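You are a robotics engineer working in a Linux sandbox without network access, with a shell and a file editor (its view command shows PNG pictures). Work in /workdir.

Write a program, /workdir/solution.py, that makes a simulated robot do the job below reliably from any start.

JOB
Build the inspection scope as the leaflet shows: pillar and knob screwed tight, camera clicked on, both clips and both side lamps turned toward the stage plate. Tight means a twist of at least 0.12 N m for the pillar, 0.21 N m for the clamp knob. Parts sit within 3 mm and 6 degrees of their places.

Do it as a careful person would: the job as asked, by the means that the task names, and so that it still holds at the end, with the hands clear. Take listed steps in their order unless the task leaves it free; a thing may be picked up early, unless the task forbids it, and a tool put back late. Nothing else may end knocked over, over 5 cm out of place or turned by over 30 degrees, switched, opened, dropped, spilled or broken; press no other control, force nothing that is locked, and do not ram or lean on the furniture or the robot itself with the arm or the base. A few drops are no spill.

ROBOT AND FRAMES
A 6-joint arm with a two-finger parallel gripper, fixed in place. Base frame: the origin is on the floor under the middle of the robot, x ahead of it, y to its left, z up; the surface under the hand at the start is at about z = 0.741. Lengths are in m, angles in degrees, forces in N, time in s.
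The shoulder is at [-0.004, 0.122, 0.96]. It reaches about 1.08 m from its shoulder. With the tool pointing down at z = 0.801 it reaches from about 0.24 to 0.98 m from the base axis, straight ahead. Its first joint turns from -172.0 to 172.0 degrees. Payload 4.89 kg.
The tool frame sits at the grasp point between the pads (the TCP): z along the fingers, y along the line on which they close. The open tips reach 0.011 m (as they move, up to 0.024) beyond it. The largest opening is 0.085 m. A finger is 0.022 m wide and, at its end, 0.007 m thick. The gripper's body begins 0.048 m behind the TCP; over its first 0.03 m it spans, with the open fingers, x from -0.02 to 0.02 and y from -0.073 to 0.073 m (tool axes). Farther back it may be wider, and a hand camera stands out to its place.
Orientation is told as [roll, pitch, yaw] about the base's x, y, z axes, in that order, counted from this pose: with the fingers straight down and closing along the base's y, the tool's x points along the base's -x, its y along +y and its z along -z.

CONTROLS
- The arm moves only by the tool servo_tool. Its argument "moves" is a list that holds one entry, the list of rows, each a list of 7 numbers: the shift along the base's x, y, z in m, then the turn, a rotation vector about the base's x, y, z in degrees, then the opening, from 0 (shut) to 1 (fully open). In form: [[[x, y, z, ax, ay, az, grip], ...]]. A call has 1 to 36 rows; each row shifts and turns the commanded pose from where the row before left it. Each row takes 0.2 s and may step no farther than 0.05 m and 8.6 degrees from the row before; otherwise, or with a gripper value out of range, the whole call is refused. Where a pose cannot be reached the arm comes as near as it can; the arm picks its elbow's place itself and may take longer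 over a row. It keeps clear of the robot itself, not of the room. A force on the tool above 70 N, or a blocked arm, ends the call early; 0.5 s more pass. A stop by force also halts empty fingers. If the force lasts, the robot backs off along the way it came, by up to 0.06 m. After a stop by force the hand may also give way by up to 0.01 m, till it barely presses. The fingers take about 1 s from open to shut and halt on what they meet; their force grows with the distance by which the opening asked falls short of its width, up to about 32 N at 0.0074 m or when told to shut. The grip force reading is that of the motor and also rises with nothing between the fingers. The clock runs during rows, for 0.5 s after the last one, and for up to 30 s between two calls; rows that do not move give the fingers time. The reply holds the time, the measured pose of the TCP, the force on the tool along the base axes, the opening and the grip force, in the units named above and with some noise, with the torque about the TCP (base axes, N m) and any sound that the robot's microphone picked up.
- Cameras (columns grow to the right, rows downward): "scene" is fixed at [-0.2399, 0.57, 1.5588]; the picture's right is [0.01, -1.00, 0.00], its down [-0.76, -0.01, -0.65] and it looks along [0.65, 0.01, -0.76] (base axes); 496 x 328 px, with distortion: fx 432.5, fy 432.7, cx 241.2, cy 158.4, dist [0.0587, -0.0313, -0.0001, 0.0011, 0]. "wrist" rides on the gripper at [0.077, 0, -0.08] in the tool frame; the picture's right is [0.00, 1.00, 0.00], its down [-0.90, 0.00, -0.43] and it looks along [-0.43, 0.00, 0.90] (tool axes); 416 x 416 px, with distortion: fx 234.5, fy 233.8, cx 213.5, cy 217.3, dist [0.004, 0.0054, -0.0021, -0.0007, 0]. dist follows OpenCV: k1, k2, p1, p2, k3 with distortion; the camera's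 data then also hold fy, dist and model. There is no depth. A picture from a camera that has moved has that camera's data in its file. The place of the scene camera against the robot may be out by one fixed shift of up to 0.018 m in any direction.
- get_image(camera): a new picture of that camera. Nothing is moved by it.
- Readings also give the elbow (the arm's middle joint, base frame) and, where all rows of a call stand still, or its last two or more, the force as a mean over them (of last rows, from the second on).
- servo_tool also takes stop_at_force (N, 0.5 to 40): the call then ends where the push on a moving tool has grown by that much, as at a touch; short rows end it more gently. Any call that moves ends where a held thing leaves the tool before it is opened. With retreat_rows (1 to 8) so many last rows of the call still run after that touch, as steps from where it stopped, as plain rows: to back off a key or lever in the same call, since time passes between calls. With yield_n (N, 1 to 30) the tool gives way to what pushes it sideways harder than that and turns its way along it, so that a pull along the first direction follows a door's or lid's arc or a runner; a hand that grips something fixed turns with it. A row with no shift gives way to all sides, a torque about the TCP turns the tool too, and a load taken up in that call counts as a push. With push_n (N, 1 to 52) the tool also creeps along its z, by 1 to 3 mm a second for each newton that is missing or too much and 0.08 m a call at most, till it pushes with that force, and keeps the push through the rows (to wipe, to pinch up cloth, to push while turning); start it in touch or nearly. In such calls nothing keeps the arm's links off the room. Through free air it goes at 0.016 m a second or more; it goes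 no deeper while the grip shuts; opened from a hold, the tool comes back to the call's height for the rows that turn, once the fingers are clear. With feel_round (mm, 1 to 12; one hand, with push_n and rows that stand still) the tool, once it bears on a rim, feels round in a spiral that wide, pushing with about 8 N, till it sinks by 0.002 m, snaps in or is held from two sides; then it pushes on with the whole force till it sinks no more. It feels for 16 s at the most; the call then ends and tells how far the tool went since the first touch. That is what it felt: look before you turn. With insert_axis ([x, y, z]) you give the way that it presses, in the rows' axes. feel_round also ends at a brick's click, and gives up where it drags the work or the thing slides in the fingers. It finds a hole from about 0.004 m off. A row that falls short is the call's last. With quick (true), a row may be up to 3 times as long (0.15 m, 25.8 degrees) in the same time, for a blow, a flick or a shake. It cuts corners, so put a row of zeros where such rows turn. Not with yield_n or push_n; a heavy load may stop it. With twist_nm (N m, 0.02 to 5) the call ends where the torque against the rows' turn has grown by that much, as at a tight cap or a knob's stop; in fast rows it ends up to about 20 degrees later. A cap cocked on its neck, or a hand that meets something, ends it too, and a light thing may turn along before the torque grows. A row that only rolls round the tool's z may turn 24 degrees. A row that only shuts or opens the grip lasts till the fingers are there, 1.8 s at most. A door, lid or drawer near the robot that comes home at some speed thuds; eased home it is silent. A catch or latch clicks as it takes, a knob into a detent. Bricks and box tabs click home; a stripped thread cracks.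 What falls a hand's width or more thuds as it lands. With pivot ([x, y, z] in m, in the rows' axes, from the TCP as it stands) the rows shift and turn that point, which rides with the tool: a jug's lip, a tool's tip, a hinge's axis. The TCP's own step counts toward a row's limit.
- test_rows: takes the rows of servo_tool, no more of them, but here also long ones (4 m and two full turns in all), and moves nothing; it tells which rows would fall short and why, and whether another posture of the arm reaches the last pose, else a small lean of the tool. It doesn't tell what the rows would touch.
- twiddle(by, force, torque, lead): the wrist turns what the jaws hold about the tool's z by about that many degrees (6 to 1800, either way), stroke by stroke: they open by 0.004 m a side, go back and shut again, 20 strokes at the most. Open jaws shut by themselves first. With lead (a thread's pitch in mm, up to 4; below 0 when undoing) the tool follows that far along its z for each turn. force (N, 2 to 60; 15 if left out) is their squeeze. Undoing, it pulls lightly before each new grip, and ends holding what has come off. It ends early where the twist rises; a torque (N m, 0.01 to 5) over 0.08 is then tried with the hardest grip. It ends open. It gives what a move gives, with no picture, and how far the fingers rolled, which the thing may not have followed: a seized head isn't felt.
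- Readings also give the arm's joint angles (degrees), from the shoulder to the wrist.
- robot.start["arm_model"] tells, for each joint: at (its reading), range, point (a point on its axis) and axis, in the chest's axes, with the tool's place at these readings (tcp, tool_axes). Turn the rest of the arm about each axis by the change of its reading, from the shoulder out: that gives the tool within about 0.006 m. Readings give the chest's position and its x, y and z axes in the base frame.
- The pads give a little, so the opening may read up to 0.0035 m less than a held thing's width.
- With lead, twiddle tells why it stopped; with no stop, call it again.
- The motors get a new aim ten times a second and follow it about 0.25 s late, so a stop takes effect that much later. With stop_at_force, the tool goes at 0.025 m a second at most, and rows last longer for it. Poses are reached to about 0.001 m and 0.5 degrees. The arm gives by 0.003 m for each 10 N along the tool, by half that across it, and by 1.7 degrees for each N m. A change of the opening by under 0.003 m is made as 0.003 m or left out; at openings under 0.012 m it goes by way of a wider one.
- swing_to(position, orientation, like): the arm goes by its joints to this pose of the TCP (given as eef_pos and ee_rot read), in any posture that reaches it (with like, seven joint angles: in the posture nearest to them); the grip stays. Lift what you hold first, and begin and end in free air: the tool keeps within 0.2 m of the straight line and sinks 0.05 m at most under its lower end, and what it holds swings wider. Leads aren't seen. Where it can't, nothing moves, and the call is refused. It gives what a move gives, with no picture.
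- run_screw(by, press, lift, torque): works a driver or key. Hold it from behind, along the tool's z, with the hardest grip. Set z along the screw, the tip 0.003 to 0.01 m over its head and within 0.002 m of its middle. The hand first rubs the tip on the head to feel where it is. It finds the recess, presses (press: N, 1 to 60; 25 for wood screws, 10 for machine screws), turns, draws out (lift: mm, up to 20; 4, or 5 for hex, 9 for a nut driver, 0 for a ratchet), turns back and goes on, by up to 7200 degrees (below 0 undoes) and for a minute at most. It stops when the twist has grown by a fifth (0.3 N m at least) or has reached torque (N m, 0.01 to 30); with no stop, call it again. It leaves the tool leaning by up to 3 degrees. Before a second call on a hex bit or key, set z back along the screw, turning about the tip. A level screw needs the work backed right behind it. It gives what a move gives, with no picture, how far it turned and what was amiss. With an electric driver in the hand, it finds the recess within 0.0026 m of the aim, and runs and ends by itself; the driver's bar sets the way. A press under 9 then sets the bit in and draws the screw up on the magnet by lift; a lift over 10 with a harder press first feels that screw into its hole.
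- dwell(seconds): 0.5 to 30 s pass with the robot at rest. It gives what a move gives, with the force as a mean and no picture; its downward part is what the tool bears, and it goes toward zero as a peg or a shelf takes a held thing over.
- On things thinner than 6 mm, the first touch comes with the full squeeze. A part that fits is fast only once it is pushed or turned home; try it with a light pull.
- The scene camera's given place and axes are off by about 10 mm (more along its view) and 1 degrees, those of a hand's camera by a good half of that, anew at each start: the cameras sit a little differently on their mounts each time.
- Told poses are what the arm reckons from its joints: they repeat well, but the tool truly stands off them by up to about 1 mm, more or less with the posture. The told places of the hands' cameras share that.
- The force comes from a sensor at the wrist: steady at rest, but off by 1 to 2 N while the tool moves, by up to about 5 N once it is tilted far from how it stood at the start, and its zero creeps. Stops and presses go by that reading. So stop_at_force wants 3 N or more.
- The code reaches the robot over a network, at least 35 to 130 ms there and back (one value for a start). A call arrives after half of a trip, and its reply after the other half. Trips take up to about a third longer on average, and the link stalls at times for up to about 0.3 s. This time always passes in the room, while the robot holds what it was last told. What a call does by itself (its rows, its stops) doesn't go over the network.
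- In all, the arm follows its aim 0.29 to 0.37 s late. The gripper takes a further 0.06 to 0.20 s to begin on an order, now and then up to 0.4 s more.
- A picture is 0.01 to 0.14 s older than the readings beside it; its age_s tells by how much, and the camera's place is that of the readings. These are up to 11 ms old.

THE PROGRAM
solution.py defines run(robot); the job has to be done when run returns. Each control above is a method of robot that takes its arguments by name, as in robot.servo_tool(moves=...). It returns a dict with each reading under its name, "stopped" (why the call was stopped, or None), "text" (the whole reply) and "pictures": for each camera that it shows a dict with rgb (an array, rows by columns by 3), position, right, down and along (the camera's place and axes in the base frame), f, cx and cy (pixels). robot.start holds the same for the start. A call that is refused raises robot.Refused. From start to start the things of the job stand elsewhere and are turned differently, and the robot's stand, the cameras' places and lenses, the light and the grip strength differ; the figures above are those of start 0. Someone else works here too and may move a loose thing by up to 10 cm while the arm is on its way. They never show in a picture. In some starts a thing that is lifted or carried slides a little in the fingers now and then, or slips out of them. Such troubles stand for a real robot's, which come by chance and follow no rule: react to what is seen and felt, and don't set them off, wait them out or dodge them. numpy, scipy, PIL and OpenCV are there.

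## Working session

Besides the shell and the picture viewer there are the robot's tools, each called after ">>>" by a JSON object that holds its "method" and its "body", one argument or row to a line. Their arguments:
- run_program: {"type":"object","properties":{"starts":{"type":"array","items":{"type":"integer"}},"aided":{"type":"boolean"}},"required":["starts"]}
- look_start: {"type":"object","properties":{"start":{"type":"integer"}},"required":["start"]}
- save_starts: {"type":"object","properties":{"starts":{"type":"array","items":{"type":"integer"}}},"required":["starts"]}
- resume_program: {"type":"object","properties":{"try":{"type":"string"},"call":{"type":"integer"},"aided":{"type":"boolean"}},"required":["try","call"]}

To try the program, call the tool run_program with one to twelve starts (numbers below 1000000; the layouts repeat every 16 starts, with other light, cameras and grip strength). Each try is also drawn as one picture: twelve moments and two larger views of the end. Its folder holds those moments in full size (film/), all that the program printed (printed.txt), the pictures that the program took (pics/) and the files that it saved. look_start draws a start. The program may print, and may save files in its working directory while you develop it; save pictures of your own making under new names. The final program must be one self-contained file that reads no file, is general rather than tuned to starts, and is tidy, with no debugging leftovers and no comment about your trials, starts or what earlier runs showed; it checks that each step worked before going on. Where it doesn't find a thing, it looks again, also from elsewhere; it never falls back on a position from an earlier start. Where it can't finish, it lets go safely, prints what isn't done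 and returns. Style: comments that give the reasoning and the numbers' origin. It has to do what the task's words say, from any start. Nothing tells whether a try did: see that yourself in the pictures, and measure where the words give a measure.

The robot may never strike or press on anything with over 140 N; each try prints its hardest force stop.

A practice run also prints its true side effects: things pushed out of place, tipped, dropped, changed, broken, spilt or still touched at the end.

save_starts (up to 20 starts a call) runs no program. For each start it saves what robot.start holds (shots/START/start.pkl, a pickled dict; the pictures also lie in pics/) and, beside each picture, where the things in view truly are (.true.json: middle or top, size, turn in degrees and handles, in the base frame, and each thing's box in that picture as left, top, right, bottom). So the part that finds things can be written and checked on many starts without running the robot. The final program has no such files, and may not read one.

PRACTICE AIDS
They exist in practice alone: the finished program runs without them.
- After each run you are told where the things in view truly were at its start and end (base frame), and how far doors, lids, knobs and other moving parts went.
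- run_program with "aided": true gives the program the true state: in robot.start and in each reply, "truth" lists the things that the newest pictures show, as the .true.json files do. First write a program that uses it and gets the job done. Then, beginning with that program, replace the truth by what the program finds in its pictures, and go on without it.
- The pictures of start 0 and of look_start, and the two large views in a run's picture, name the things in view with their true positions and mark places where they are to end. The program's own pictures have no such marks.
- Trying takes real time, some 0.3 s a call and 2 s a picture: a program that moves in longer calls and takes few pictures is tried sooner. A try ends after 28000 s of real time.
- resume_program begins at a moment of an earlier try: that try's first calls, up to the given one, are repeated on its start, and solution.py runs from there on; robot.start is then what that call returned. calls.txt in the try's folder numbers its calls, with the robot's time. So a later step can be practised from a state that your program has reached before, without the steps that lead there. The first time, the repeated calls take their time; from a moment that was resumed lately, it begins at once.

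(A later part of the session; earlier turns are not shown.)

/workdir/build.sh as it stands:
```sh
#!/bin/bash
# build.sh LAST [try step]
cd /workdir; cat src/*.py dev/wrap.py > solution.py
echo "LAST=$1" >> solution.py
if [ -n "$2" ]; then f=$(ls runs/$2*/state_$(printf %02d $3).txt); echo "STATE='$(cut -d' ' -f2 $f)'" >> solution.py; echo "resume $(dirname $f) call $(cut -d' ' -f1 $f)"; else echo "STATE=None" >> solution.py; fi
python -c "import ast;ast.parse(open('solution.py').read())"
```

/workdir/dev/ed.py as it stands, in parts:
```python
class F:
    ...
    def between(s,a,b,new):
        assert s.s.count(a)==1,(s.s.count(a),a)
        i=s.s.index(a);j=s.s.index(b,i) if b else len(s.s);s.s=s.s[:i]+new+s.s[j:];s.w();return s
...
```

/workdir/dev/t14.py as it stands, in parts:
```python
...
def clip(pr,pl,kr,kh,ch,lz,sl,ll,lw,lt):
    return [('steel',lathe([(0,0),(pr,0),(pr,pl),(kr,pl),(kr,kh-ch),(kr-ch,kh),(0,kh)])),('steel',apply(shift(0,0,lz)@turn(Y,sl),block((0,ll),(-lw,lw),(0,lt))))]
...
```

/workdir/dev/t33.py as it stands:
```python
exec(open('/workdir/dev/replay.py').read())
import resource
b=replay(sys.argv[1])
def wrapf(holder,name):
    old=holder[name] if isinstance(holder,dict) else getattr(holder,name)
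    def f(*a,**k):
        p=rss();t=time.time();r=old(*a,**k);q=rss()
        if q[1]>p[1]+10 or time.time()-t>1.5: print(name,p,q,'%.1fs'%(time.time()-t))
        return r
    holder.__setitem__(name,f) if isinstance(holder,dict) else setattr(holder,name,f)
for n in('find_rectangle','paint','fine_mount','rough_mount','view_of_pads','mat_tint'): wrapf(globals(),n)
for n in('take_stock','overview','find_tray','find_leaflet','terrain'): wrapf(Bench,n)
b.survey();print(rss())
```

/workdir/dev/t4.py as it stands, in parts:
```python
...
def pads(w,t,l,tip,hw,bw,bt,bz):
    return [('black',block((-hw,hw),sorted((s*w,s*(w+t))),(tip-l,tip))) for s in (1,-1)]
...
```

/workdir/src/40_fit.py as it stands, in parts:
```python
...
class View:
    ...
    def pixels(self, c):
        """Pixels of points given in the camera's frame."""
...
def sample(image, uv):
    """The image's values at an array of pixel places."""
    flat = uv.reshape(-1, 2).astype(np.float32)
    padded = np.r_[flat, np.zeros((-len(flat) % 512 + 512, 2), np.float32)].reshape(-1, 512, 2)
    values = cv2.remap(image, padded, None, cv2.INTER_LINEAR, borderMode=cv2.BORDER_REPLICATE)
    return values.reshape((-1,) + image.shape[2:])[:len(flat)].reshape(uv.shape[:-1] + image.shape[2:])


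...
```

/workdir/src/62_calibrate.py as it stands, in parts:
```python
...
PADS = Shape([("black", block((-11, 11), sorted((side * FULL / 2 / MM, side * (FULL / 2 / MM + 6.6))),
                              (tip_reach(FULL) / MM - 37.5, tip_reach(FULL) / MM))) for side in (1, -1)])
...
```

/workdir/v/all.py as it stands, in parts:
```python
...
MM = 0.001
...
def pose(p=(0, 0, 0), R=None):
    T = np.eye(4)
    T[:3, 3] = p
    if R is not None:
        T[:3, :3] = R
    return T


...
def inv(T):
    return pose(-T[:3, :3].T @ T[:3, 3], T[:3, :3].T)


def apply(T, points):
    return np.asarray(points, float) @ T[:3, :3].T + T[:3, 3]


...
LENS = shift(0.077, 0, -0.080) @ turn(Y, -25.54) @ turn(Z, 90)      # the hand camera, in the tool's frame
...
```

```bash
cd /workdir && cat > /tmp/e.py <<'EOF'
exec(open('dev/ed.py').read())
f=F('src/62_calibrate.py')
f.between('''    shifts = np.stack(np.meshgrid''','''def fine_mount''','''    points, out = apply(inv(LENS), PADS.points[e.index[tips]]), 1.5 * e.normal[tips]
    grey = np.log(pads.smooth.mean(2) + 10)

    def contrast(shifts):
        uv = pads.pixels(points - shifts)
        return np.clip(sample(grey, uv + out) - sample(grey, uv - out), -0.2, 0.6).mean(1)

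    shifts = np.stack(np.meshgrid(*[np.arange(-22, 23) * MM] * 3), -1).reshape(-1, 1, 3)
    return pose(shifts[np.concatenate([contrast(some) for some in np.array_split(shifts, 45)]).argmax(), 0])


''')
EOF
cat dev/ed.py; python /tmp/e.py; sed -n 15,40p src/62_calibrate.py; ls runs | tail -15
```

```text
class F:
    def __init__(s,p): s.p='/workdir/'+p;s.s=open(s.p).read()
    def rep(s,a,b):
        assert s.s.count(a)==1,(s.s.count(a),a)
        s.s=s.s.replace(a,b);s.w();return s
    def between(s,a,b,new):
        assert s.s.count(a)==1,(s.s.count(a),a)
        i=s.s.index(a);j=s.s.index(b,i) if b else len(s.s);s.s=s.s[:i]+new+s.s[j:];s.w();return s
    def w(s): open(s.p,'w').write(s.s)
    view.told, view.T, view.blind = LENS, LENS, np.zeros_like(view.blind)
    return view


def rough_mount(pads):
    """The shift of the camera that puts the pads' outlines between dark and light."""
    e = visible_edges(pads, Body(PADS, np.eye(4)), spacing=5)
    tips = e.outline & (PADS.points[e.index, 2] > -0.012)
    points, out = apply(inv(LENS), PADS.points[e.index[tips]]), 1.5 * e.normal[tips]
    grey = np.log(pads.smooth.mean(2) + 10)

    def contrast(shifts):
        uv = pads.pixels(points - shifts)
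        return np.clip(sample(grey, uv + out) - sample(grey, uv - out), -0.2, 0.6).mean(1)

    shifts = np.stack(np.meshgrid(*[np.arange(-22, 23) * MM] * 3), -1).reshape(-1, 1, 3)
    return pose(shifts[np.concatenate([contrast(some) for some in np.array_split(shifts, 45)]).argmax(), 0])


def fine_mount(mount, pads, views, base, others):
    """Fits the mount and the base's pose together."""
    first, fingers = mount, Body(PADS, np.eye(4))
    for reach in (8, 5, 3, 2, 2):
        for view in (pads, *views):
            view.T = view.told @ mount
        matches = [Match(pads, fingers, (), reach)] + [Match(view, base, others, reach) for view in views]
024_start25
024_start26
024_start33
025_start112
025_start113
025_start114
025_start115
025_start116
025_start117
025_start118
025_start119
025_start120
025_start121
025_start123
025_start127
```

```bash
cd /workdir && python dev/t33.py 024_start26 2>&1 | tail -20; cat dev/t30.py; free -m; nproc
```

```text
paint (106, 112) (118, 130) 0.0s
find_rectangle (118, 130) (115, 151) 0.2s
overview (145, 151) (164, 164) 0.1s
view_of_pads (164, 164) (172, 208) 0.1s
find_rectangle (205, 208) (229, 229) 0.1s
take_stock (229, 229) (299, 299) 12.9s
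(300, 299)
exec(open('/workdir/dev/replay.py').read())
b=replay(sys.argv[1])
old=Bench.settle
def settle(s,body,views,d):
    r=old(s,body,views,d)
    if body.name in ON_TRAY: print('settle',body.name,len(views),'%.2f'%r,np.round(apply(inv(s.mat),body.middle)*1000),'tilt %.0f'%tilt_of(body.T))
    return r
Bench.settle=settle
of=Finder.find
def find(s,name,*a):
    r=of(s,name,*a)
    if name in ON_TRAY: print('find',name,[(round(x.likeness,2),np.round(apply(inv(s.mat),x.middle)*1000)) for x in r[:3]])
    return r
Finder.find=find
t=time.time();b.survey();B=b.bench;print(time.time()-t,len(b.views),B.missing,fmt(b.arm.mount))
print([(p.name,round(p.likeness,2)) for p in B.loose])
home=Body(SHAPES['rod'],B.tray.T@pose(np.array(ON_TRAY['rod'])*MM),'rod');V=showing(home,b.views,6)
cv2.imwrite('/workdir/v/a.png',np.hstack([overlay(v,home.middle,70,1.5,[home,B.tray]) for v in V]))
import resource;print('RSS MB',resource.getrusage(0).ru_maxrss/1024)
               total        used        free      shared  buff/cache   available
Mem:            3984         346        3540          13         326        3638
Swap:              0           0           0
2
```

```bash
cd /workdir && cat src/85_job.py
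```

```text
# ---------------------------------------------------------------- building

STIFFNESS = 6.7 / MM          # of the arm across the tool, as stated, in N per m
TIGHTER = 1.5                 # times the torque asked for: the wrist reads it to about 0.03 N m


def pecks(sight):
    """Offsets to try when a part lands on a rim, the likeliest first: a honeycomb finer than any
    chamfer is wide. A flat view leaves the aim less sure along the line of sight."""
    along = unit(sight * (1, 1, 0))
    doubt = 0.7 + 1.3 * (1 - sight[2] ** 2) ** 2
    grid = sorted(((i + j % 2 / 2, 0.87 * j) for i in range(-6, 7) for j in range(-4, 5)),
                  key=lambda p: np.hypot(p[0] / doubt, p[1] / 0.7))
    return [(u * along + v * np.cross(Z, along)) * 0.9 * MM for u, v in grid[:37]]


class Builder:
    def __init__(self, robot):
        self.robot, self.arm = robot, Arm(robot)
        self.bench = Bench(self.arm)
        self.hand = Hand(self.arm, self.bench)
        self.final = False          # whether the held part is on its way to its seat, or only to a free spot
        self.failures = 0           # how often it has failed to get there

    def survey(self):
        for _ in range(3):
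            self.bench = self.hand.bench = Bench(self.arm)
            try:
                return self.bench.survey(View(self.robot.start["pictures"]["scene"]))
            except Trouble as trouble:
                print(f"Looking over the bench: {trouble}")
        raise Hopeless("the bench could not be looked over")

    def built(self, name):
        return next(b for b in self.bench.built if b.name == name)

    def seat_of(self, step):
        seat = self.bench.base.T @ step.seat
        if step.mate in (None, "pillar"):
            return seat
        lens_arm = self.built("lens arm")                   # the rest rides on it
        return turned(seat, self.seat_of(lens_arm.step), -self.askew(lens_arm))

    def goals(self, step):
        """The poses in which a part may go in, with prices: one that must be turned later costs more."""
        price = 0.0 if step.name in ROUND else 1.5
        yaws = range(0, 360, 15) if step.name in ROUND | {"clip", "lamp"} else [0]
        return [(self.seat_of(step) @ turn(Z, yaw) @ shift(z=step.drop), price * (yaw != 0)) for yaw in yaws]

    # ------------------------------------------------------------ lining up

    def sight_base(self, views):
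        """Refits the base with all that is on it; one view alone moves it less readily."""
        bench, mm = self.bench, 2 if len(views) > 1 else 0.5
        others = [b for b in bench.around(bench.base) if b not in bench.built]
        fit(bench.base, views, others, spread((mm, mm, mm / 2), (0.1, 0.1, mm / 2)), aligned(bench.base.T, Z), (6, 3, 2, 2), bench.built)

    def aims(self, step, yaw, view):
        """For each rim, the pose at seat level in line with which the part passes it, from a new view."""
        bench = self.bench
        self.sight_base([view])
        self.hand.sight(view)
        seat = self.seat_of(step)
        if step.mate:
            mate = self.built(step.mate)
            probe = Body(mate.shape, mate.T)
            fit(probe, [view], bench.around(mate), spread((0.4, 0.4, 0.1), (0.02, 0.02, 0.3)), reaches=(2, 2))
            at = apply(inv(mate.step.seat), step.seat[:3, 3] + Z * step.rims[-1])
            seat = moved(seat, (apply(probe.T, at) - seat[:3, 3]) * (1, 1, 0))
        seat = seat @ turn(Z, yaw_of(inv(seat) @ aligned(self.hand.part, seat[:3, 2])) if step.name in ROUND else yaw)
        if len(step.rims) == 1:
            return [seat]
        rod = self.built("rod")                             # it leans in its socket
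        probe = Body(rod.shape, rod.T)
        weight = spread_about(rod.T @ shift(z=0.011), rod, (0.2, 0.2, 0.1), (1, 1, 0.1))
        fit(probe, [view], bench.around(rod), weight, reaches=(6, 3, 2))
        return [moved(seat, (apply(probe.T, (0, 0, 0.132)) - apply(seat, (0, 0.03, step.rims[0]))) * (1, 1, 0)), seat]

    def line_up(self, step, goal):
        """Brings the part to 4 mm over its first rim, seeing it and the base in the same pictures."""
        hand, bench, arm = self.hand, self.bench, self.arm
        yaw = yaw_of(inv(self.seat_of(step)) @ goal)
        hand.carry(goal)
        for k in range(5):
            view = bench.checked(arm.picture())
            if bench.base.doubted:
                raise Trouble("the base has moved")
            before = arm.in_hand
            aims = self.aims(step, yaw, view)
            if k > 1 and np.linalg.norm((arm.in_hand - before)[:3, 3]) < 0.6 * MM:
                break
            if not hand.as_planned() and hand.suited([(aims[-1] @ shift(z=step.drop + MM), 0.0)], 0.0) is None:
                raise Trouble("it has shifted in the fingers")
            hover = aims[0] @ shift(z=step.rims[0] + 0.004)
            hand.move(moved(hover, Z * max(0.0, (hand.part - hover)[2, 3])), 0.004, rest=2)
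            if hand.move(hover, 0.004, rest=3, stop_at_force=5):
                raise Trouble("it met something on the way down")
            arm.recentre()
        return aims

    # ------------------------------------------------------------ putting in

    def height(self, aim):
        return (inv(aim) @ self.hand.part)[2, 3]

    def pass_rim(self, aim, rim, free, depth=4 * MM):
        """Feels the part over a rim: it is told to go some 3 mm lower, so the arm's give presses it
        on with 10 N at most unless it goes in. Gives the aim at which it went in."""
        hand, arm = self.hand, self.arm
        landings = []
        for offset in pecks(unit((hand.part - arm.tool @ LENS)[:3, 3])):
            for _ in range(3):
                at = moved(aim, offset)
                hand.move(moved(at, Z * (rim + 1.5 * MM)), 0.002, rest=1)
                hand.move(moved(at, Z * (rim - depth)), 0.001, rest=4)
                force = (arm.feel() - free)[:3]
                if force[2] < 2.5:
                    return moved(at, force * (1, 1, 0) / STIFFNESS)
                landings.append(self.height(aim))
                rim, depth = max(landings[-3:]), 3 * MM
                hand.move(moved(at, Z * (rim + 1.5 * MM)), 0.002)
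                if np.linalg.norm(force[:2]) < 0.35 * force[2] and landings[-1] > rim - 0.6 * MM:
                    break
                offset = offset + unit(force * (1, 1, 0)) * 0.5 * MM      # a chamfer points the way
        raise Trouble("it doesn't go in")

    def lower(self, step, goal, floor):
        """Feels the part in, and down until it bears at about a height over its seat. Gives its aim
        and what the wrist reads in free air."""
        hand, arm = self.hand, self.arm
        aims = self.line_up(step, goal)
        free, aim = arm.feel(), aims[0]
        for aim, rim in zip(aims, step.rims):
            if rim > floor + step.drop + 5 * MM:
                aim = self.pass_rim(aim, rim, free)
        slack = np.clip((step.rims[-1] - floor) / 2, 2.2 * MM, 3.3 * MM)      # nearer to home than to the rim
        for _ in range(4):
            near = floor + step.drop + 0.004
            if self.height(aim) < near + 0.002 or not hand.move(aim @ shift(z=near), 0.003, 2, stop_at_force=8):
                hand.move(aim @ shift(z=floor - 0.004), 0.0008, rest=3, stop_at_force=6)
            if self.height(aim) < floor + step.drop + slack:
                return aim, free
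            aim = self.pass_rim(aim, self.height(aim), free, 3 * MM)
        raise Trouble("it doesn't go home")

    def press(self, free, most):
        """Pushes down ever harder, by some 2.5 N a call, until a snap is heard, the push has reached
        most or the pads slide. Tells whether it snapped."""
        arm, pushes = self.arm, [-np.inf] * 3
        while not arm.heard("snap") and pushes[-1] < most and not pushes[-3] + 1.5 > pushes[-1] > 8 and len(pushes) < 30:
            arm.line(moved(arm.aim, -Z * 1.2 * MM), rest=3)
            pushes.append((arm.feel() - free)[2])
        snapped = arm.heard("snap")
        arm.line(moved(arm.tool, -Z * 0.3 * MM), rest=2)
        return snapped

    def click(self, step, goal):
        """Presses the camera on. Where the pads slide before it snaps, the shut fingers press on its top."""
        hand, arm = self.hand, self.arm
        _, free = self.lower(step, goal, 0.002)
        snapped = self.press(free, 32)
        camera = hand.let_go()
        if self.confirm(step, camera) and not snapped:
            top = pose(apply(camera.T, (0, 0, 0.046)), (camera.T @ hand.grasp.T)[:3, :3]) @ shift(z=-tip_reach(0))
            arm.grip(0)
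            arm.travel(moved(top, Z * 0.015), self.bench.terrain())
            free = arm.feel()
            arm.line(moved(top, -Z * 0.003), 0.001, rest=2, stop_at_force=5)
            snapped = self.press(free, 40)
            arm.line(moved(top, Z * 0.03), 0.005)
            arm.grip(FULL)
            if not snapped:
                print("No click was heard from the camera, though it was pressed on with 40 N.")

    def in_thread(self, step):
        """Whether the held part may have caught its thread: lifting it would lift the base."""
        off = inv(self.seat_of(step)) @ self.hand.part
        return bool(step.torque) and np.linalg.norm(off[:2, 3]) < 4.5 * MM and off[2, 3] < step.thread - MM and tilt_of(off) < 7

    def screw(self, step, undo=0):
        """Screws the held part tight, or undoes it by so many degrees."""
        hand, arm = self.hand, self.arm
        if hand.grasp.T[2, 2] > -0.999:
            return self.strokes(step, undo)
        if not hand.as_planned():                           # take it anew, along its axis
            straight = aligned(hand.part, Z) @ hand.grasp.T
            arm.grip(hand.grasp.width + GAP, rest=2)
            arm.line(straight, 0.003, rest=2)
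            hand.seat(inv(hand.grasp.T), self.bench.held)
        if undo:
            return arm.took(self.robot.twiddle(by=-undo, force=32, torque=3 * step.torque, lead=-step.pitch / MM))
        for _ in range(5):
            reply = arm.took(self.robot.twiddle(by=1800, force=15, torque=TIGHTER * step.torque, lead=step.pitch / MM))
            if "torque" in (reply["stopped"] or ""):
                return
        raise Trouble("it doesn't get tight")

    def strokes(self, step, undo):
        """Screws with a leaning tool, where the arm can't stand it straight: the hand swings round the
        screw's axis, and takes hold anew for each stroke. The axis is known to a millimetre only, which
        would drag the base; so at each of its halts the hand learns to give way to the side."""
        hand, arm, terrain = self.hand, self.arm, self.bench.terrain()
        sense = 1 if undo else -1
        axis, start, width = aligned(hand.part, Z), arm.tool, hand.grasp.width
        angles = np.arange(-75, 76, 15)
        sinks = -MM, max(0.0, self.height(self.seat_of(step)))
        tools = np.array([[turned(start, axis, sense * a, sink) for a in angles] for sink in sinks])
        good = np.isfinite(awkwardness(arm.kinematics, terrain, tools, 0.0).sum(0) + crowding(tools[1], terrain, width))
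        first = angles[~good & (angles < 0)].max(initial=-90) + 15
        last = angles[~good & (angles > 0)].min(initial=90) - 15
        if last - first < 30:
            raise Trouble("the hand has no room to swing")
        halts = np.linspace(first, last, 1 + int(np.ceil((last - first) / 30)))
        give, free, a, rolled, firm = np.zeros((len(halts), 3)), [], 0, 0, 0

        def swing(b, press):
            sink = press - sense * step.pitch * rolled / 360
            arm.follow([moved(turned(start, axis, sense * c, sink), [np.interp(c, halts, g) for g in give.T])
                        for c in np.linspace(a, b, 2 + int(abs(b - a) / 8))[1:]], rest=2)
            return b

        for k in itertools.cycle(range(1, len(halts))):
            if k == 1:
                arm.grip(width + GAP, rest=2)
                free.append(arm.feel())
                a = swing(first, -0.5 * MM)
                free.append(arm.feel())
                arm.grip(0, rest=2)
            a, rolled = swing(halts[k], 0.3 * MM), rolled + halts[k] - a
            force, torque = np.split(arm.feel() - np.median(free[-6:], axis=0), 2)
            twist = (torque + np.cross((arm.tool - axis)[:3, 3], force))[2]
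            give[k:None if len(free) == 2 else k + 1] += 0.7 * force * (1, 1, 0) / STIFFNESS
            SPY.note("stroke", round(rolled), round(a), np.round(force, 1), round(twist, 2))
            # The pads slip at about 0.25 N m on the pillar and 0.3 on the knob, which spares the threads.
            firm += twist > step.torque + 0.03
            if rolled >= undo if undo else twist > step.torque + 0.07 or firm > 2:
                return
            if rolled > 360 * (step.thread / step.pitch + 2.5):
                raise Trouble("it doesn't get tight")

    # ------------------------------------------------------------ checking

    def inspect(self, body, views, guesses=()):
        """Fits a part on the base to views from two sides, or up to four where it is hard to make out.
        guesses: other poses to begin from, in the base's frame."""
        bench, size = self.bench, body.shape.radius
        guesses = [inv(bench.base.T) @ body.T, *guesses]
        for k in range(4):
            views += bench.looks([body.middle], 0.14 + size, apart=views, size=size + 0.03)
            if len(views) > 1:
                self.sight_base(views)
                fits = []
                for T in guesses:
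                    body.T = bench.base.T @ T
                    fit(body, views, bench.around(body), spread_about(pose(body.middle), body, (2, 2, 1), 3), reaches=(6, 3, 2))
                    fits.append((likeness(body, views, bench.around(body)), body.T))
                body.likeness, body.T = max(fits, key=lambda pair: pair[0])
                if body.likeness > LIKELY:
                    break
        body.doubted, body.seat = False, inv(bench.base.T) @ body.T

    def inspect_arms(self):
        views = []
        for body in map(self.built, ("lens arm", "ring lamp")):
            self.inspect(body, views, [body.step.seat @ turn(Z, yaw) for yaw in range(-9, 10, 2)])

    def confirm(self, step, body):
        """Looks whether a part that left the hand sits in its seat. If not, it is loose or missing again."""
        bench = self.bench
        if body.name != step.name or np.linalg.norm((body.T - self.seat_of(step))[:2, 3]) > 0.02:
            bench.lose(body)
            return False
        bench.loose.append(body)
        views = [bench.checked(self.arm.picture())]
        self.inspect(body, views)
        seat = self.seat_of(step)
        if body.likeness < SURE:                            # it may have stuck on its way, or slid on
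            yaw = yaw_of(inv(seat) @ body.T)
            poses = [seat @ turn(Z, yaw + a) for a in (range(0, 360, 10) if step.name in ("clip", "lamp") else [0])]
            for T in scan(body.shape, poses, np.arange(0, step.rims[0] + 0.004, MM)[:, None] * Z, views, 3):
                probe = Body(body.shape, T)
                fit(probe, views, bench.around(body), spread_about(pose(probe.middle), probe, 2, 3), reaches=(4, 2))
                probe.likeness = likeness(probe, views, bench.around(body))
                if probe.likeness > body.likeness + 0.1:
                    body.T, body.likeness = probe.T, probe.likeness
        # The arms droop by 3 degrees until the knob is tight; a plate that lies on its rim leans by 3.
        off, lean = inv(seat) @ body.T, 1.8 if step.name == "plate" else 7
        rise = 0.6 * step.thread or 2.8 * MM
        if body.likeness < GONE:
            bench.lose(body)
        elif abs(off[2, 3]) < rise and np.linalg.norm(off[:2, 3]) < 4.5 * MM and tilt_of(off) < lean:
            bench.loose.remove(body)
            body.step, body.seat = step, inv(bench.base.T) @ body.T
            bench.built.append(body)
        return body in bench.built

    def askew(self, body):
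        """The turn that would set a seated part right."""
        return -yaw_of(inv(self.seat_of(body.step)) @ body.T)

    # ------------------------------------------------------------ setting right

    def swivel(self, body, yaw=0.0):
        """Takes hold of a seated part and turns it toward a yaw in its seat, as far as one grasp allows."""
        bench, hand, arm = self.bench, self.hand, self.arm
        bench.update()
        wanted, axis, options = self.askew(body) + yaw, aligned(body.T, Z), []
        for share in (1, 1 / 2, 1 / 3, 1 / 5):
            way = [turned(body.T, axis, a) for a in np.linspace(0, share * wanted, 3 + int(abs(share * wanted) / 12))]
            grasp = choose_grasp(arm.kinematics, bench.terrain(body), body.name, [(way[0], 0.0)], [(way[-1], 0.0)], 0.01, via=way[1:-1])
            if grasp:
                options.append((grasp.cost + 1 / share, share, grasp))
                if grasp.cost < 6:
                    break
        if not options:
            raise Hopeless(f"there is no way to turn the {body.name}")
        _, share, grasp = min(options, key=lambda option: option[0])
        hand.take(body, grasp)
        axis, start = aligned(hand.part, Z), arm.aim
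        angle = yaw - yaw_of(inv(self.seat_of(body.step)) @ hand.part) if share == 1 else share * wanted
        arm.follow([turned(start, axis, a) for a in np.linspace(0, angle, 4 + int(abs(angle) / 3))], 3, stop_at_force=15)

    def turn_knob(self, knob, undo):
        self.bench.update()
        here = [(aligned(knob.T, Z), 0.0)]
        knob.T, grasp = here[0][0], choose_grasp(self.arm.kinematics, self.bench.terrain(knob), knob.name, here, here, 0.01, True)
        if grasp is None:
            raise Hopeless("there is no way to turn the knob")
        self.hand.take(knob, grasp)
        self.screw(knob.step, undo)

    def rework(self, action, body, amount):
        """Acts on a part that can't leave its seat, and tries again after any trouble."""
        for _ in range(4):
            try:
                return action(body, amount)
            except Trouble as trouble:
                print(f"{body.name}: {trouble}")
            finally:
                if self.bench.held:
                    self.bench.built.append(self.hand.let_go())
                self.inspect(body, [])
        raise Hopeless(f"the {body.name} could not be set right")

    def true_arms(self):
        """The knob drags the arms round as it clamps them, by up to the 7 degrees that the rod's play
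        allows. Then it is slackened, and the lens arm is set ahead by as much; the rod takes the ring
        lamp along."""
        knob, lens_arm = self.built("knob"), self.built("lens arm")
        for k in range(6):
            before = self.askew(lens_arm)
            self.inspect_arms()
            if abs(self.askew(lens_arm)) < SWIVELS["lens arm"]:
                return
            ahead = np.clip((self.askew(lens_arm) - before) * (1 if k else 0.25), -1, 6.5)      # the first turns drag most
            self.rework(self.turn_knob, knob, 120)
            self.inspect_arms()
            self.rework(self.swivel, lens_arm, ahead)
            self.rework(self.turn_knob, knob, 0)
        print("The arms could not be clamped quite straight.")

    # ------------------------------------------------------------ the steps

    def face_front(self, camera):
        """Looks at the camera's sides until it is clear which one bears the label."""
        views = list(self.bench.close_views)
        ahead = yaw_of(self.bench.ahead(camera.middle) @ DOWN)
        for azimuth in sorted((yaw_of(camera.T) + 90 * k for k in range(4)), key=lambda a: abs(wrap(a - ahead))):
            views += self.bench.looks([camera.middle], 0.14, like=turn(Z, azimuth) @ turn(Y, -35) @ DOWN, size=0.045)
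            camera.T, margin = front_first(camera, views)
            if margin > 0.15:
                return

    def fetch(self, step):
        """Takes a part for the step, or one that is in its way. Tells whether the grasp can place it."""
        bench, kinematics = self.bench, self.arm.kinematics
        for body in [b for b in bench.loose if b.name == step.name]:
            bench.looks([body.middle], 0.3, size=0.15)
            if not bench.examine(body):
                bench.lose(body)
            if bench.missing or any(b.doubted for b in bench.loose):
                raise Trouble("things have moved")
            if body.name == "camera":
                self.face_front(body)
            grasp, final = plan_move(kinematics, bench.terrain(body), bench.mat, body, self.goals(step),
                                     step.rims[0] + 0.02, bool(step.torque))
            if grasp:
                self.hand.take(body, grasp)
                return final
        for other in sorted(neighbours(body, bench.loose, 0.06), key=lambda b: np.linalg.norm(b.middle - body.middle)):
            terrain = bench.terrain(other)
            spots = free_spots(bench.terrain(), bench.mat, kinematics.foot)
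            places = stations(terrain, spots, other.name, other.shape.resting(-other.T[2, :3]))
            grasp = places and choose_grasp(kinematics, terrain, other.name, [(other.T, 0.0)], places, 0.03)
            if grasp and bench.examine(other):
                self.hand.take(other, grasp)
                return False
        raise Hopeless(f"there is no way to take the {step.name}")

    def attempt(self, step):
        """Goes on with a step from wherever the last attempt left it."""
        bench, hand = self.bench, self.hand
        fresh = bench.held is None
        if fresh:
            bench.update()
            if step.mate == "lens arm":
                self.inspect_arms()
            self.final, self.failures = self.fetch(step), 0
        if self.in_thread(step):
            self.screw(step)
            return self.release(step)
        if not hand.lift():
            return self.confirm(step, hand.let_go())
        if not fresh:
            self.failures += 1
            bench.update()
        planned = fresh and hand.as_planned()
        if not self.final:
            return hand.set_down(hand.grasp.goal) if planned else hand.park()
        goal = hand.grasp.goal if planned else hand.suited(self.goals(step), step.rims[0] + 0.02)
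        if goal is None or self.failures > 2:
            return hand.park()
        if step.name == "camera":
            return self.click(step, goal)
        self.lower(step, goal, step.thread)
        if step.torque:
            self.screw(step)
        self.release(step)

    def release(self, step):
        body = self.hand.let_go()
        body.T = moved(body.T, Z * (self.seat_of(step) - body.T)[2, 3])
        self.confirm(step, body)

    def do(self, step):
        for _ in range(16):
            body = next((b for b in self.bench.built if b.step is step), None)
            try:
                if body is None:
                    self.attempt(step)
                elif body.doubted:
                    self.bench.built.remove(body)
                    self.confirm(step, body)
                elif abs(self.askew(body)) > SWIVELS.get(step.name, 360):
                    self.swivel(body)
                    self.confirm(step, self.hand.let_go())
                else:
                    return self.true_arms() if step.name == "knob" else None
            except Trouble as trouble:
                print(f"{step.name}: {trouble}")
        raise Hopeless(f"the {step.name} could not be fitted")

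    def retire(self, step):
        """Leaves the hand empty and well clear of everything."""
        bench, hand = self.bench, self.hand
        for k in range(6):
            try:
                if bench.held and (bench.base and self.in_thread(step) or not hand.lift()):
                    hand.let_go()
                elif bench.held and k < 3:
                    hand.park()
                elif bench.held:                            # on whatever lies under it
                    hand.move(moved(hand.part, -Z * 0.3), 0.004, stop_at_force=4)
                    hand.let_go()
                return self.arm.travel(told_pose(self.robot.start), bench.terrain())
            except Trouble as trouble:
                print(f"Clearing the hand: {trouble}")


def run(robot):
    builder, step = Builder(robot), STEPS[0]
    try:
        builder.survey()
        for step in STEPS:
            builder.do(step)
        print("The scope is built.")
    except Exception as cause:                              # whatever it is, the hand must still be cleared
        print(f"Not done: {', '.join(s.name for s in STEPS[STEPS.index(step):])} ({cause}).")
    builder.retire(step)
```

```bash
cd /workdir && python dev/t30.py 024_start26 2>&1 | tail -5; cat dev/wrap.py; ./build.sh 16; cat src/*.py > v/all.py; python dev/undef.py v/all.py | grep -v "unused local"
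```

```text
settle rod 4 0.52 [256. -23.  70.] tilt 0
settle washer 4 0.56 [ 320. -233.   15.] tilt 0
19.946272611618042 15 [] [  2.68  -2.12 -10.06  -0.49   0.24   0.05]
[('pillar', 0.49), ('rod', 0.52), ('washer', 0.56), ('camera', 0.72), ('lens arm', 0.67), ('knob', 0.62), ('adapter', 0.63), ('ring lamp', 0.51), ('lens', 0.62), ('long sleeve', 0.71), ('plate', 0.81), ('short sleeve', 0.73), ('lamp', 0.6), ('clip', 0.61), ('clip', 0.51), ('lamp', 0.59)]
RSS MB 298.83984375


# ================================================================= practice wrapper
import builtins, pickle, sys, time, traceback, base64, zlib
np.set_printoptions(precision=2, suppress=True, linewidth=200)
def fmt(T):
    s=step_between(np.eye(4),T); return np.round(np.r_[s[:3]*1000,np.degrees(s[3:])],2)
PLAIN={"joints allow a turn about the tool's z of",'time_s','eef_pos','ee_rot','wrist_force','mean force','wrist_torque','gripper_width','grasp_force','joint angles','elbow','chest position','chest axes'};LOUD={'pass_rim'}
class Spy:
    def __init__(s,r,n=0): s.r=r;s.start=r.start;s.n=n;s.Refused=r.Refused;s.last=r.start;s.truth=[];s.log=open('log.txt','w')
    def note(s,*a): builtins.print(s.n,*a,file=s.log,flush=True)
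    def __getattr__(s,name):
        def call(**k):
            r=getattr(s.r,name)(**k);s.n+=1
            if r.get('truth'): s.truth+=r['truth']
            if name=='get_image': return r
            s.last=r;f=sys._getframe(1);who=[]
            while f and len(who)<2:
                if f.f_code.co_name not in('follow','line','reach','move','<lambda>','inner'): who.append(f.f_code.co_name)
                f=f.f_back
            extra=[l for l in r['text'].split('\n') if l.split(':')[0] not in PLAIN and not l.startswith('stopped')]
            F=np.array(r.get('mean force',r['wrist_force']))
            if r['stopped'] or extra or np.linalg.norm(F)>4 or who[0] in LOUD:
                s.note('/'.join(who),np.round(np.array(r['eef_pos'])*1000,1),'F',F.round(1),'M',(np.array(r['wrist_torque'])*100).round().astype(int),'w%.1f'%(r['gripper_width']*1000),(r['stopped'] or '')[:60],*extra)
            return r
        return call
def overlay(view,centre,half,sc,bodies,label):
    u=view.project(np.array([centre]))[0];M=np.array([[sc,0,-(u[0]-half)*sc],[0,sc,-(u[1]-half)*sc]],float)
    im=cv2.warpAffine(view.rgb[:,:,::-1],M,(int(2*half*sc),)*2,flags=cv2.INTER_CUBIC);im=(255*(im/255.)**.65).astype(np.uint8)
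    for b in bodies:
        e=visible_edges(view,b,[o for o in bodies if o is not b],4.0)
        for q in e.uv@M[:,:2].T+M[:,2]: cv2.circle(im,(int(q[0]*8),int(q[1]*8)),6,(0,0,255) if b is bodies[0] else (0,255,0),-1,cv2.LINE_AA,3)
    cv2.putText(im,label,(3,16),0,.5,(0,255,255),1);cv2.imwrite('o_%04d.png'%SPY.n,im)
def after(cls,name):
    def deco(fn):
        old=getattr(cls,name) if isinstance(cls,type) else cls[name]
        def inner(*a,**k):
            pre=getattr(fn,'pre',lambda *a,**k:None)(*a,**k);r=old(*a,**k);fn(r,pre,*a,**k);return r
        setattr(cls,name,inner) if isinstance(cls,type) else cls.__setitem__(name,inner)
        return fn
    return deco
@after(Hand,'sight')
def _s(r,pre,s,view):
    b=s.bench.held;c=s.grasp.contact;SPY.note('sight',b.name,'%.2f'%b.likeness,fmt(inv(pre@c)@s.arm.in_hand@c))
    overlay(view,b.T[:3,3],80,2,[b,s.bench.base]+s.bench.built,'%d %s %.2f'%(SPY.n,b.name,b.likeness))
_s.pre=lambda s,view:s.arm.in_hand
@after(Builder,'aims')
def _a(r,pre,s,step,yaw,view): SPY.note('aims base',fmt(inv(pre)@s.bench.base.T)[:3],'aim',*[fmt(inv(s.bench.base.T@step.seat)@T)[:3] for T in r],'part',fmt(inv(r[0])@s.hand.part)[:5],'lag',fmt(inv(s.arm.aim)@s.arm.tool))
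_a.pre=lambda s,*a:s.bench.base.T
@after(Bench,'examine')
def _e(r,pre,s,body,*a):
    SPY.note('examine',body.name,r,'%.2f'%body.likeness,fmt(inv(pre)@body.T),'tilt %.0f'%tilt_of(body.T),np.round(apply(inv(s.mat),body.middle)*1000))
    if s.close_views: overlay(s.close_views[-1],body.middle,80,2,[body],'%d ex %s %.2f'%(SPY.n,body.name,body.likeness))
_e.pre=lambda s,body,*a:body.T
@after(globals(),'plan_move')
def _p(r,pre,k,t,m,body,*a):
    g=r[0];SPY.note('plan',body.name,g and '%.1f lean %d/%d'%(g.cost,tilt_of(body.T@g.T@DOWN),tilt_of(g.goal@g.T@DOWN)),r[1],g and fmt(g.T@shift(z=tip_reach(g.width)))[:3])
@after(Builder,'confirm')
def _c(r,pre,s,step,body): SPY.note('confirm',body.name,r,'%.2f'%body.likeness,s.bench.base and fmt(inv(s.seat_of(step))@body.T))
@after(Builder,'lower')
def _l(r,pre,s,*a): SPY.note('home',fmt(inv(r[0])@s.hand.part)[:3],(s.arm.feel()-r[1])[:3])
@after(Builder,'inspect')
def _i(r,pre,s,body,*a):
    if body.name in('lens arm','ring lamp') and hasattr(body,'step'): SPY.note('inspect arm',body.name,'%.2f'%body.likeness,fmt(inv(s.seat_of(body.step))@body.T))
@after(Bench,'recover')
def _r(r,pre,s,name): SPY.note('recovered',name)
@after(globals(),'front_first')
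def _f(r,pre,*a): SPY.note('front %.2f yaw %.0f'%(r[1],yaw_of(r[0])))
@after(Hand,'take')
def _t(r,pre,s,body,g): SPY.note('took',body.name,'w%.1f'%(s.arm.opening*1000),fmt(s.arm.in_hand@g.T))
def print(*a):
    SPY.note('PRINT',*a)
    if CUR: snapshot(CUR[0],CUR[1],'trouble_%04d.txt'%SPY.n)
CUR=[]
class Pk(pickle.Pickler):
    def persistent_id(s,o):
        for k,v in SHARED.items():
            if v is o: return k
        return 'none' if isinstance(o,(View,Terrain)) else None
class Uk(pickle.Unpickler):
    def persistent_load(s,k): return SHARED.get(k)
    def find_class(s,m,n): return globals()[n] if n in('Builder','Arm','Bench','Hand','Body','Kinematics','Grasp','Step') else super().find_class(m,n)
def snapshot(b,i,name=None):
    import io
    b.bench._terrain=None,None;f=io.BytesIO();Pk(f).dump((b,i,SPY.n));open(name or 'state_%02d.txt'%i,'w').write('%d %s'%(SPY.n,base64.b64encode(zlib.compress(f.getvalue())).decode()))
def run(robot):
    import io,types
    global SPY,SHARED
    SPY=Spy(robot);SHARED={'robot':SPY,'TRAY':TRAY,**{'s'+k:v for k,v in SHAPES.items()},**{'step%d'%i:s for i,s in enumerate(STEPS)}}
    if __name__ not in sys.modules or not hasattr(sys.modules[__name__],'Builder'):
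        m=types.ModuleType(__name__);m.__dict__.update(globals());sys.modules[__name__]=m
    if STATE: b,first,SPY.n=Uk(io.BytesIO(zlib.decompress(base64.b64decode(STATE)))).load()
    else:
        b,first=Builder(SPY),0;b.survey()
        SPY.note('survey',fmt(b.arm.mount),b.bench.missing,[(p.name,round(p.likeness,2)) for p in b.bench.loose])
        if SPY.truth:
            bad=[]
            for p in b.bench.loose+[b.bench.base]:
                d=min([np.linalg.norm(p.middle-t['centre']) for t in SPY.truth if p.name.split()[0] in t['name'] and p.name.split()[-1] in t['name']] or [9])
                if d>.0045: bad.append('%s %.0fmm %.2f'%(p.name,d*1e3,p.likeness))
            dup=[p.name for p in b.bench.loose for q in b.bench.loose if id(p)<id(q) and np.linalg.norm(p.middle-q.middle)<.02]
            builtins.print('SURVEY',SPY.n,'missing',b.bench.missing,'bad',bad,'dup',dup,'tray',b.bench.tray is not None)
    for i,step in list(enumerate(STEPS))[first:LAST]:
        CUR[:]=b,i;snapshot(b,i);SPY.note('=====',i,step.name,'t=%.0f'%SPY.last['time_s'],'cpu=%.0f'%time.process_time(),'MB=%.0f'%(__import__('resource').getrusage(0).ru_maxrss/1024))
        try: b.do(step)
        except Exception:
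            builtins.print('FAILED at',i,step.name,traceback.format_exc().strip().split('\n')[-1]);SPY.note(traceback.format_exc());snapshot(b,i,'trouble_end.txt');b.retire(step);return
    snapshot(b,LAST)
    if LAST==16: b.retire(step);SPY.note('retired')
undefined SPY strokes
unused globals ['run']
unused attrs set() {'__init__'}
```

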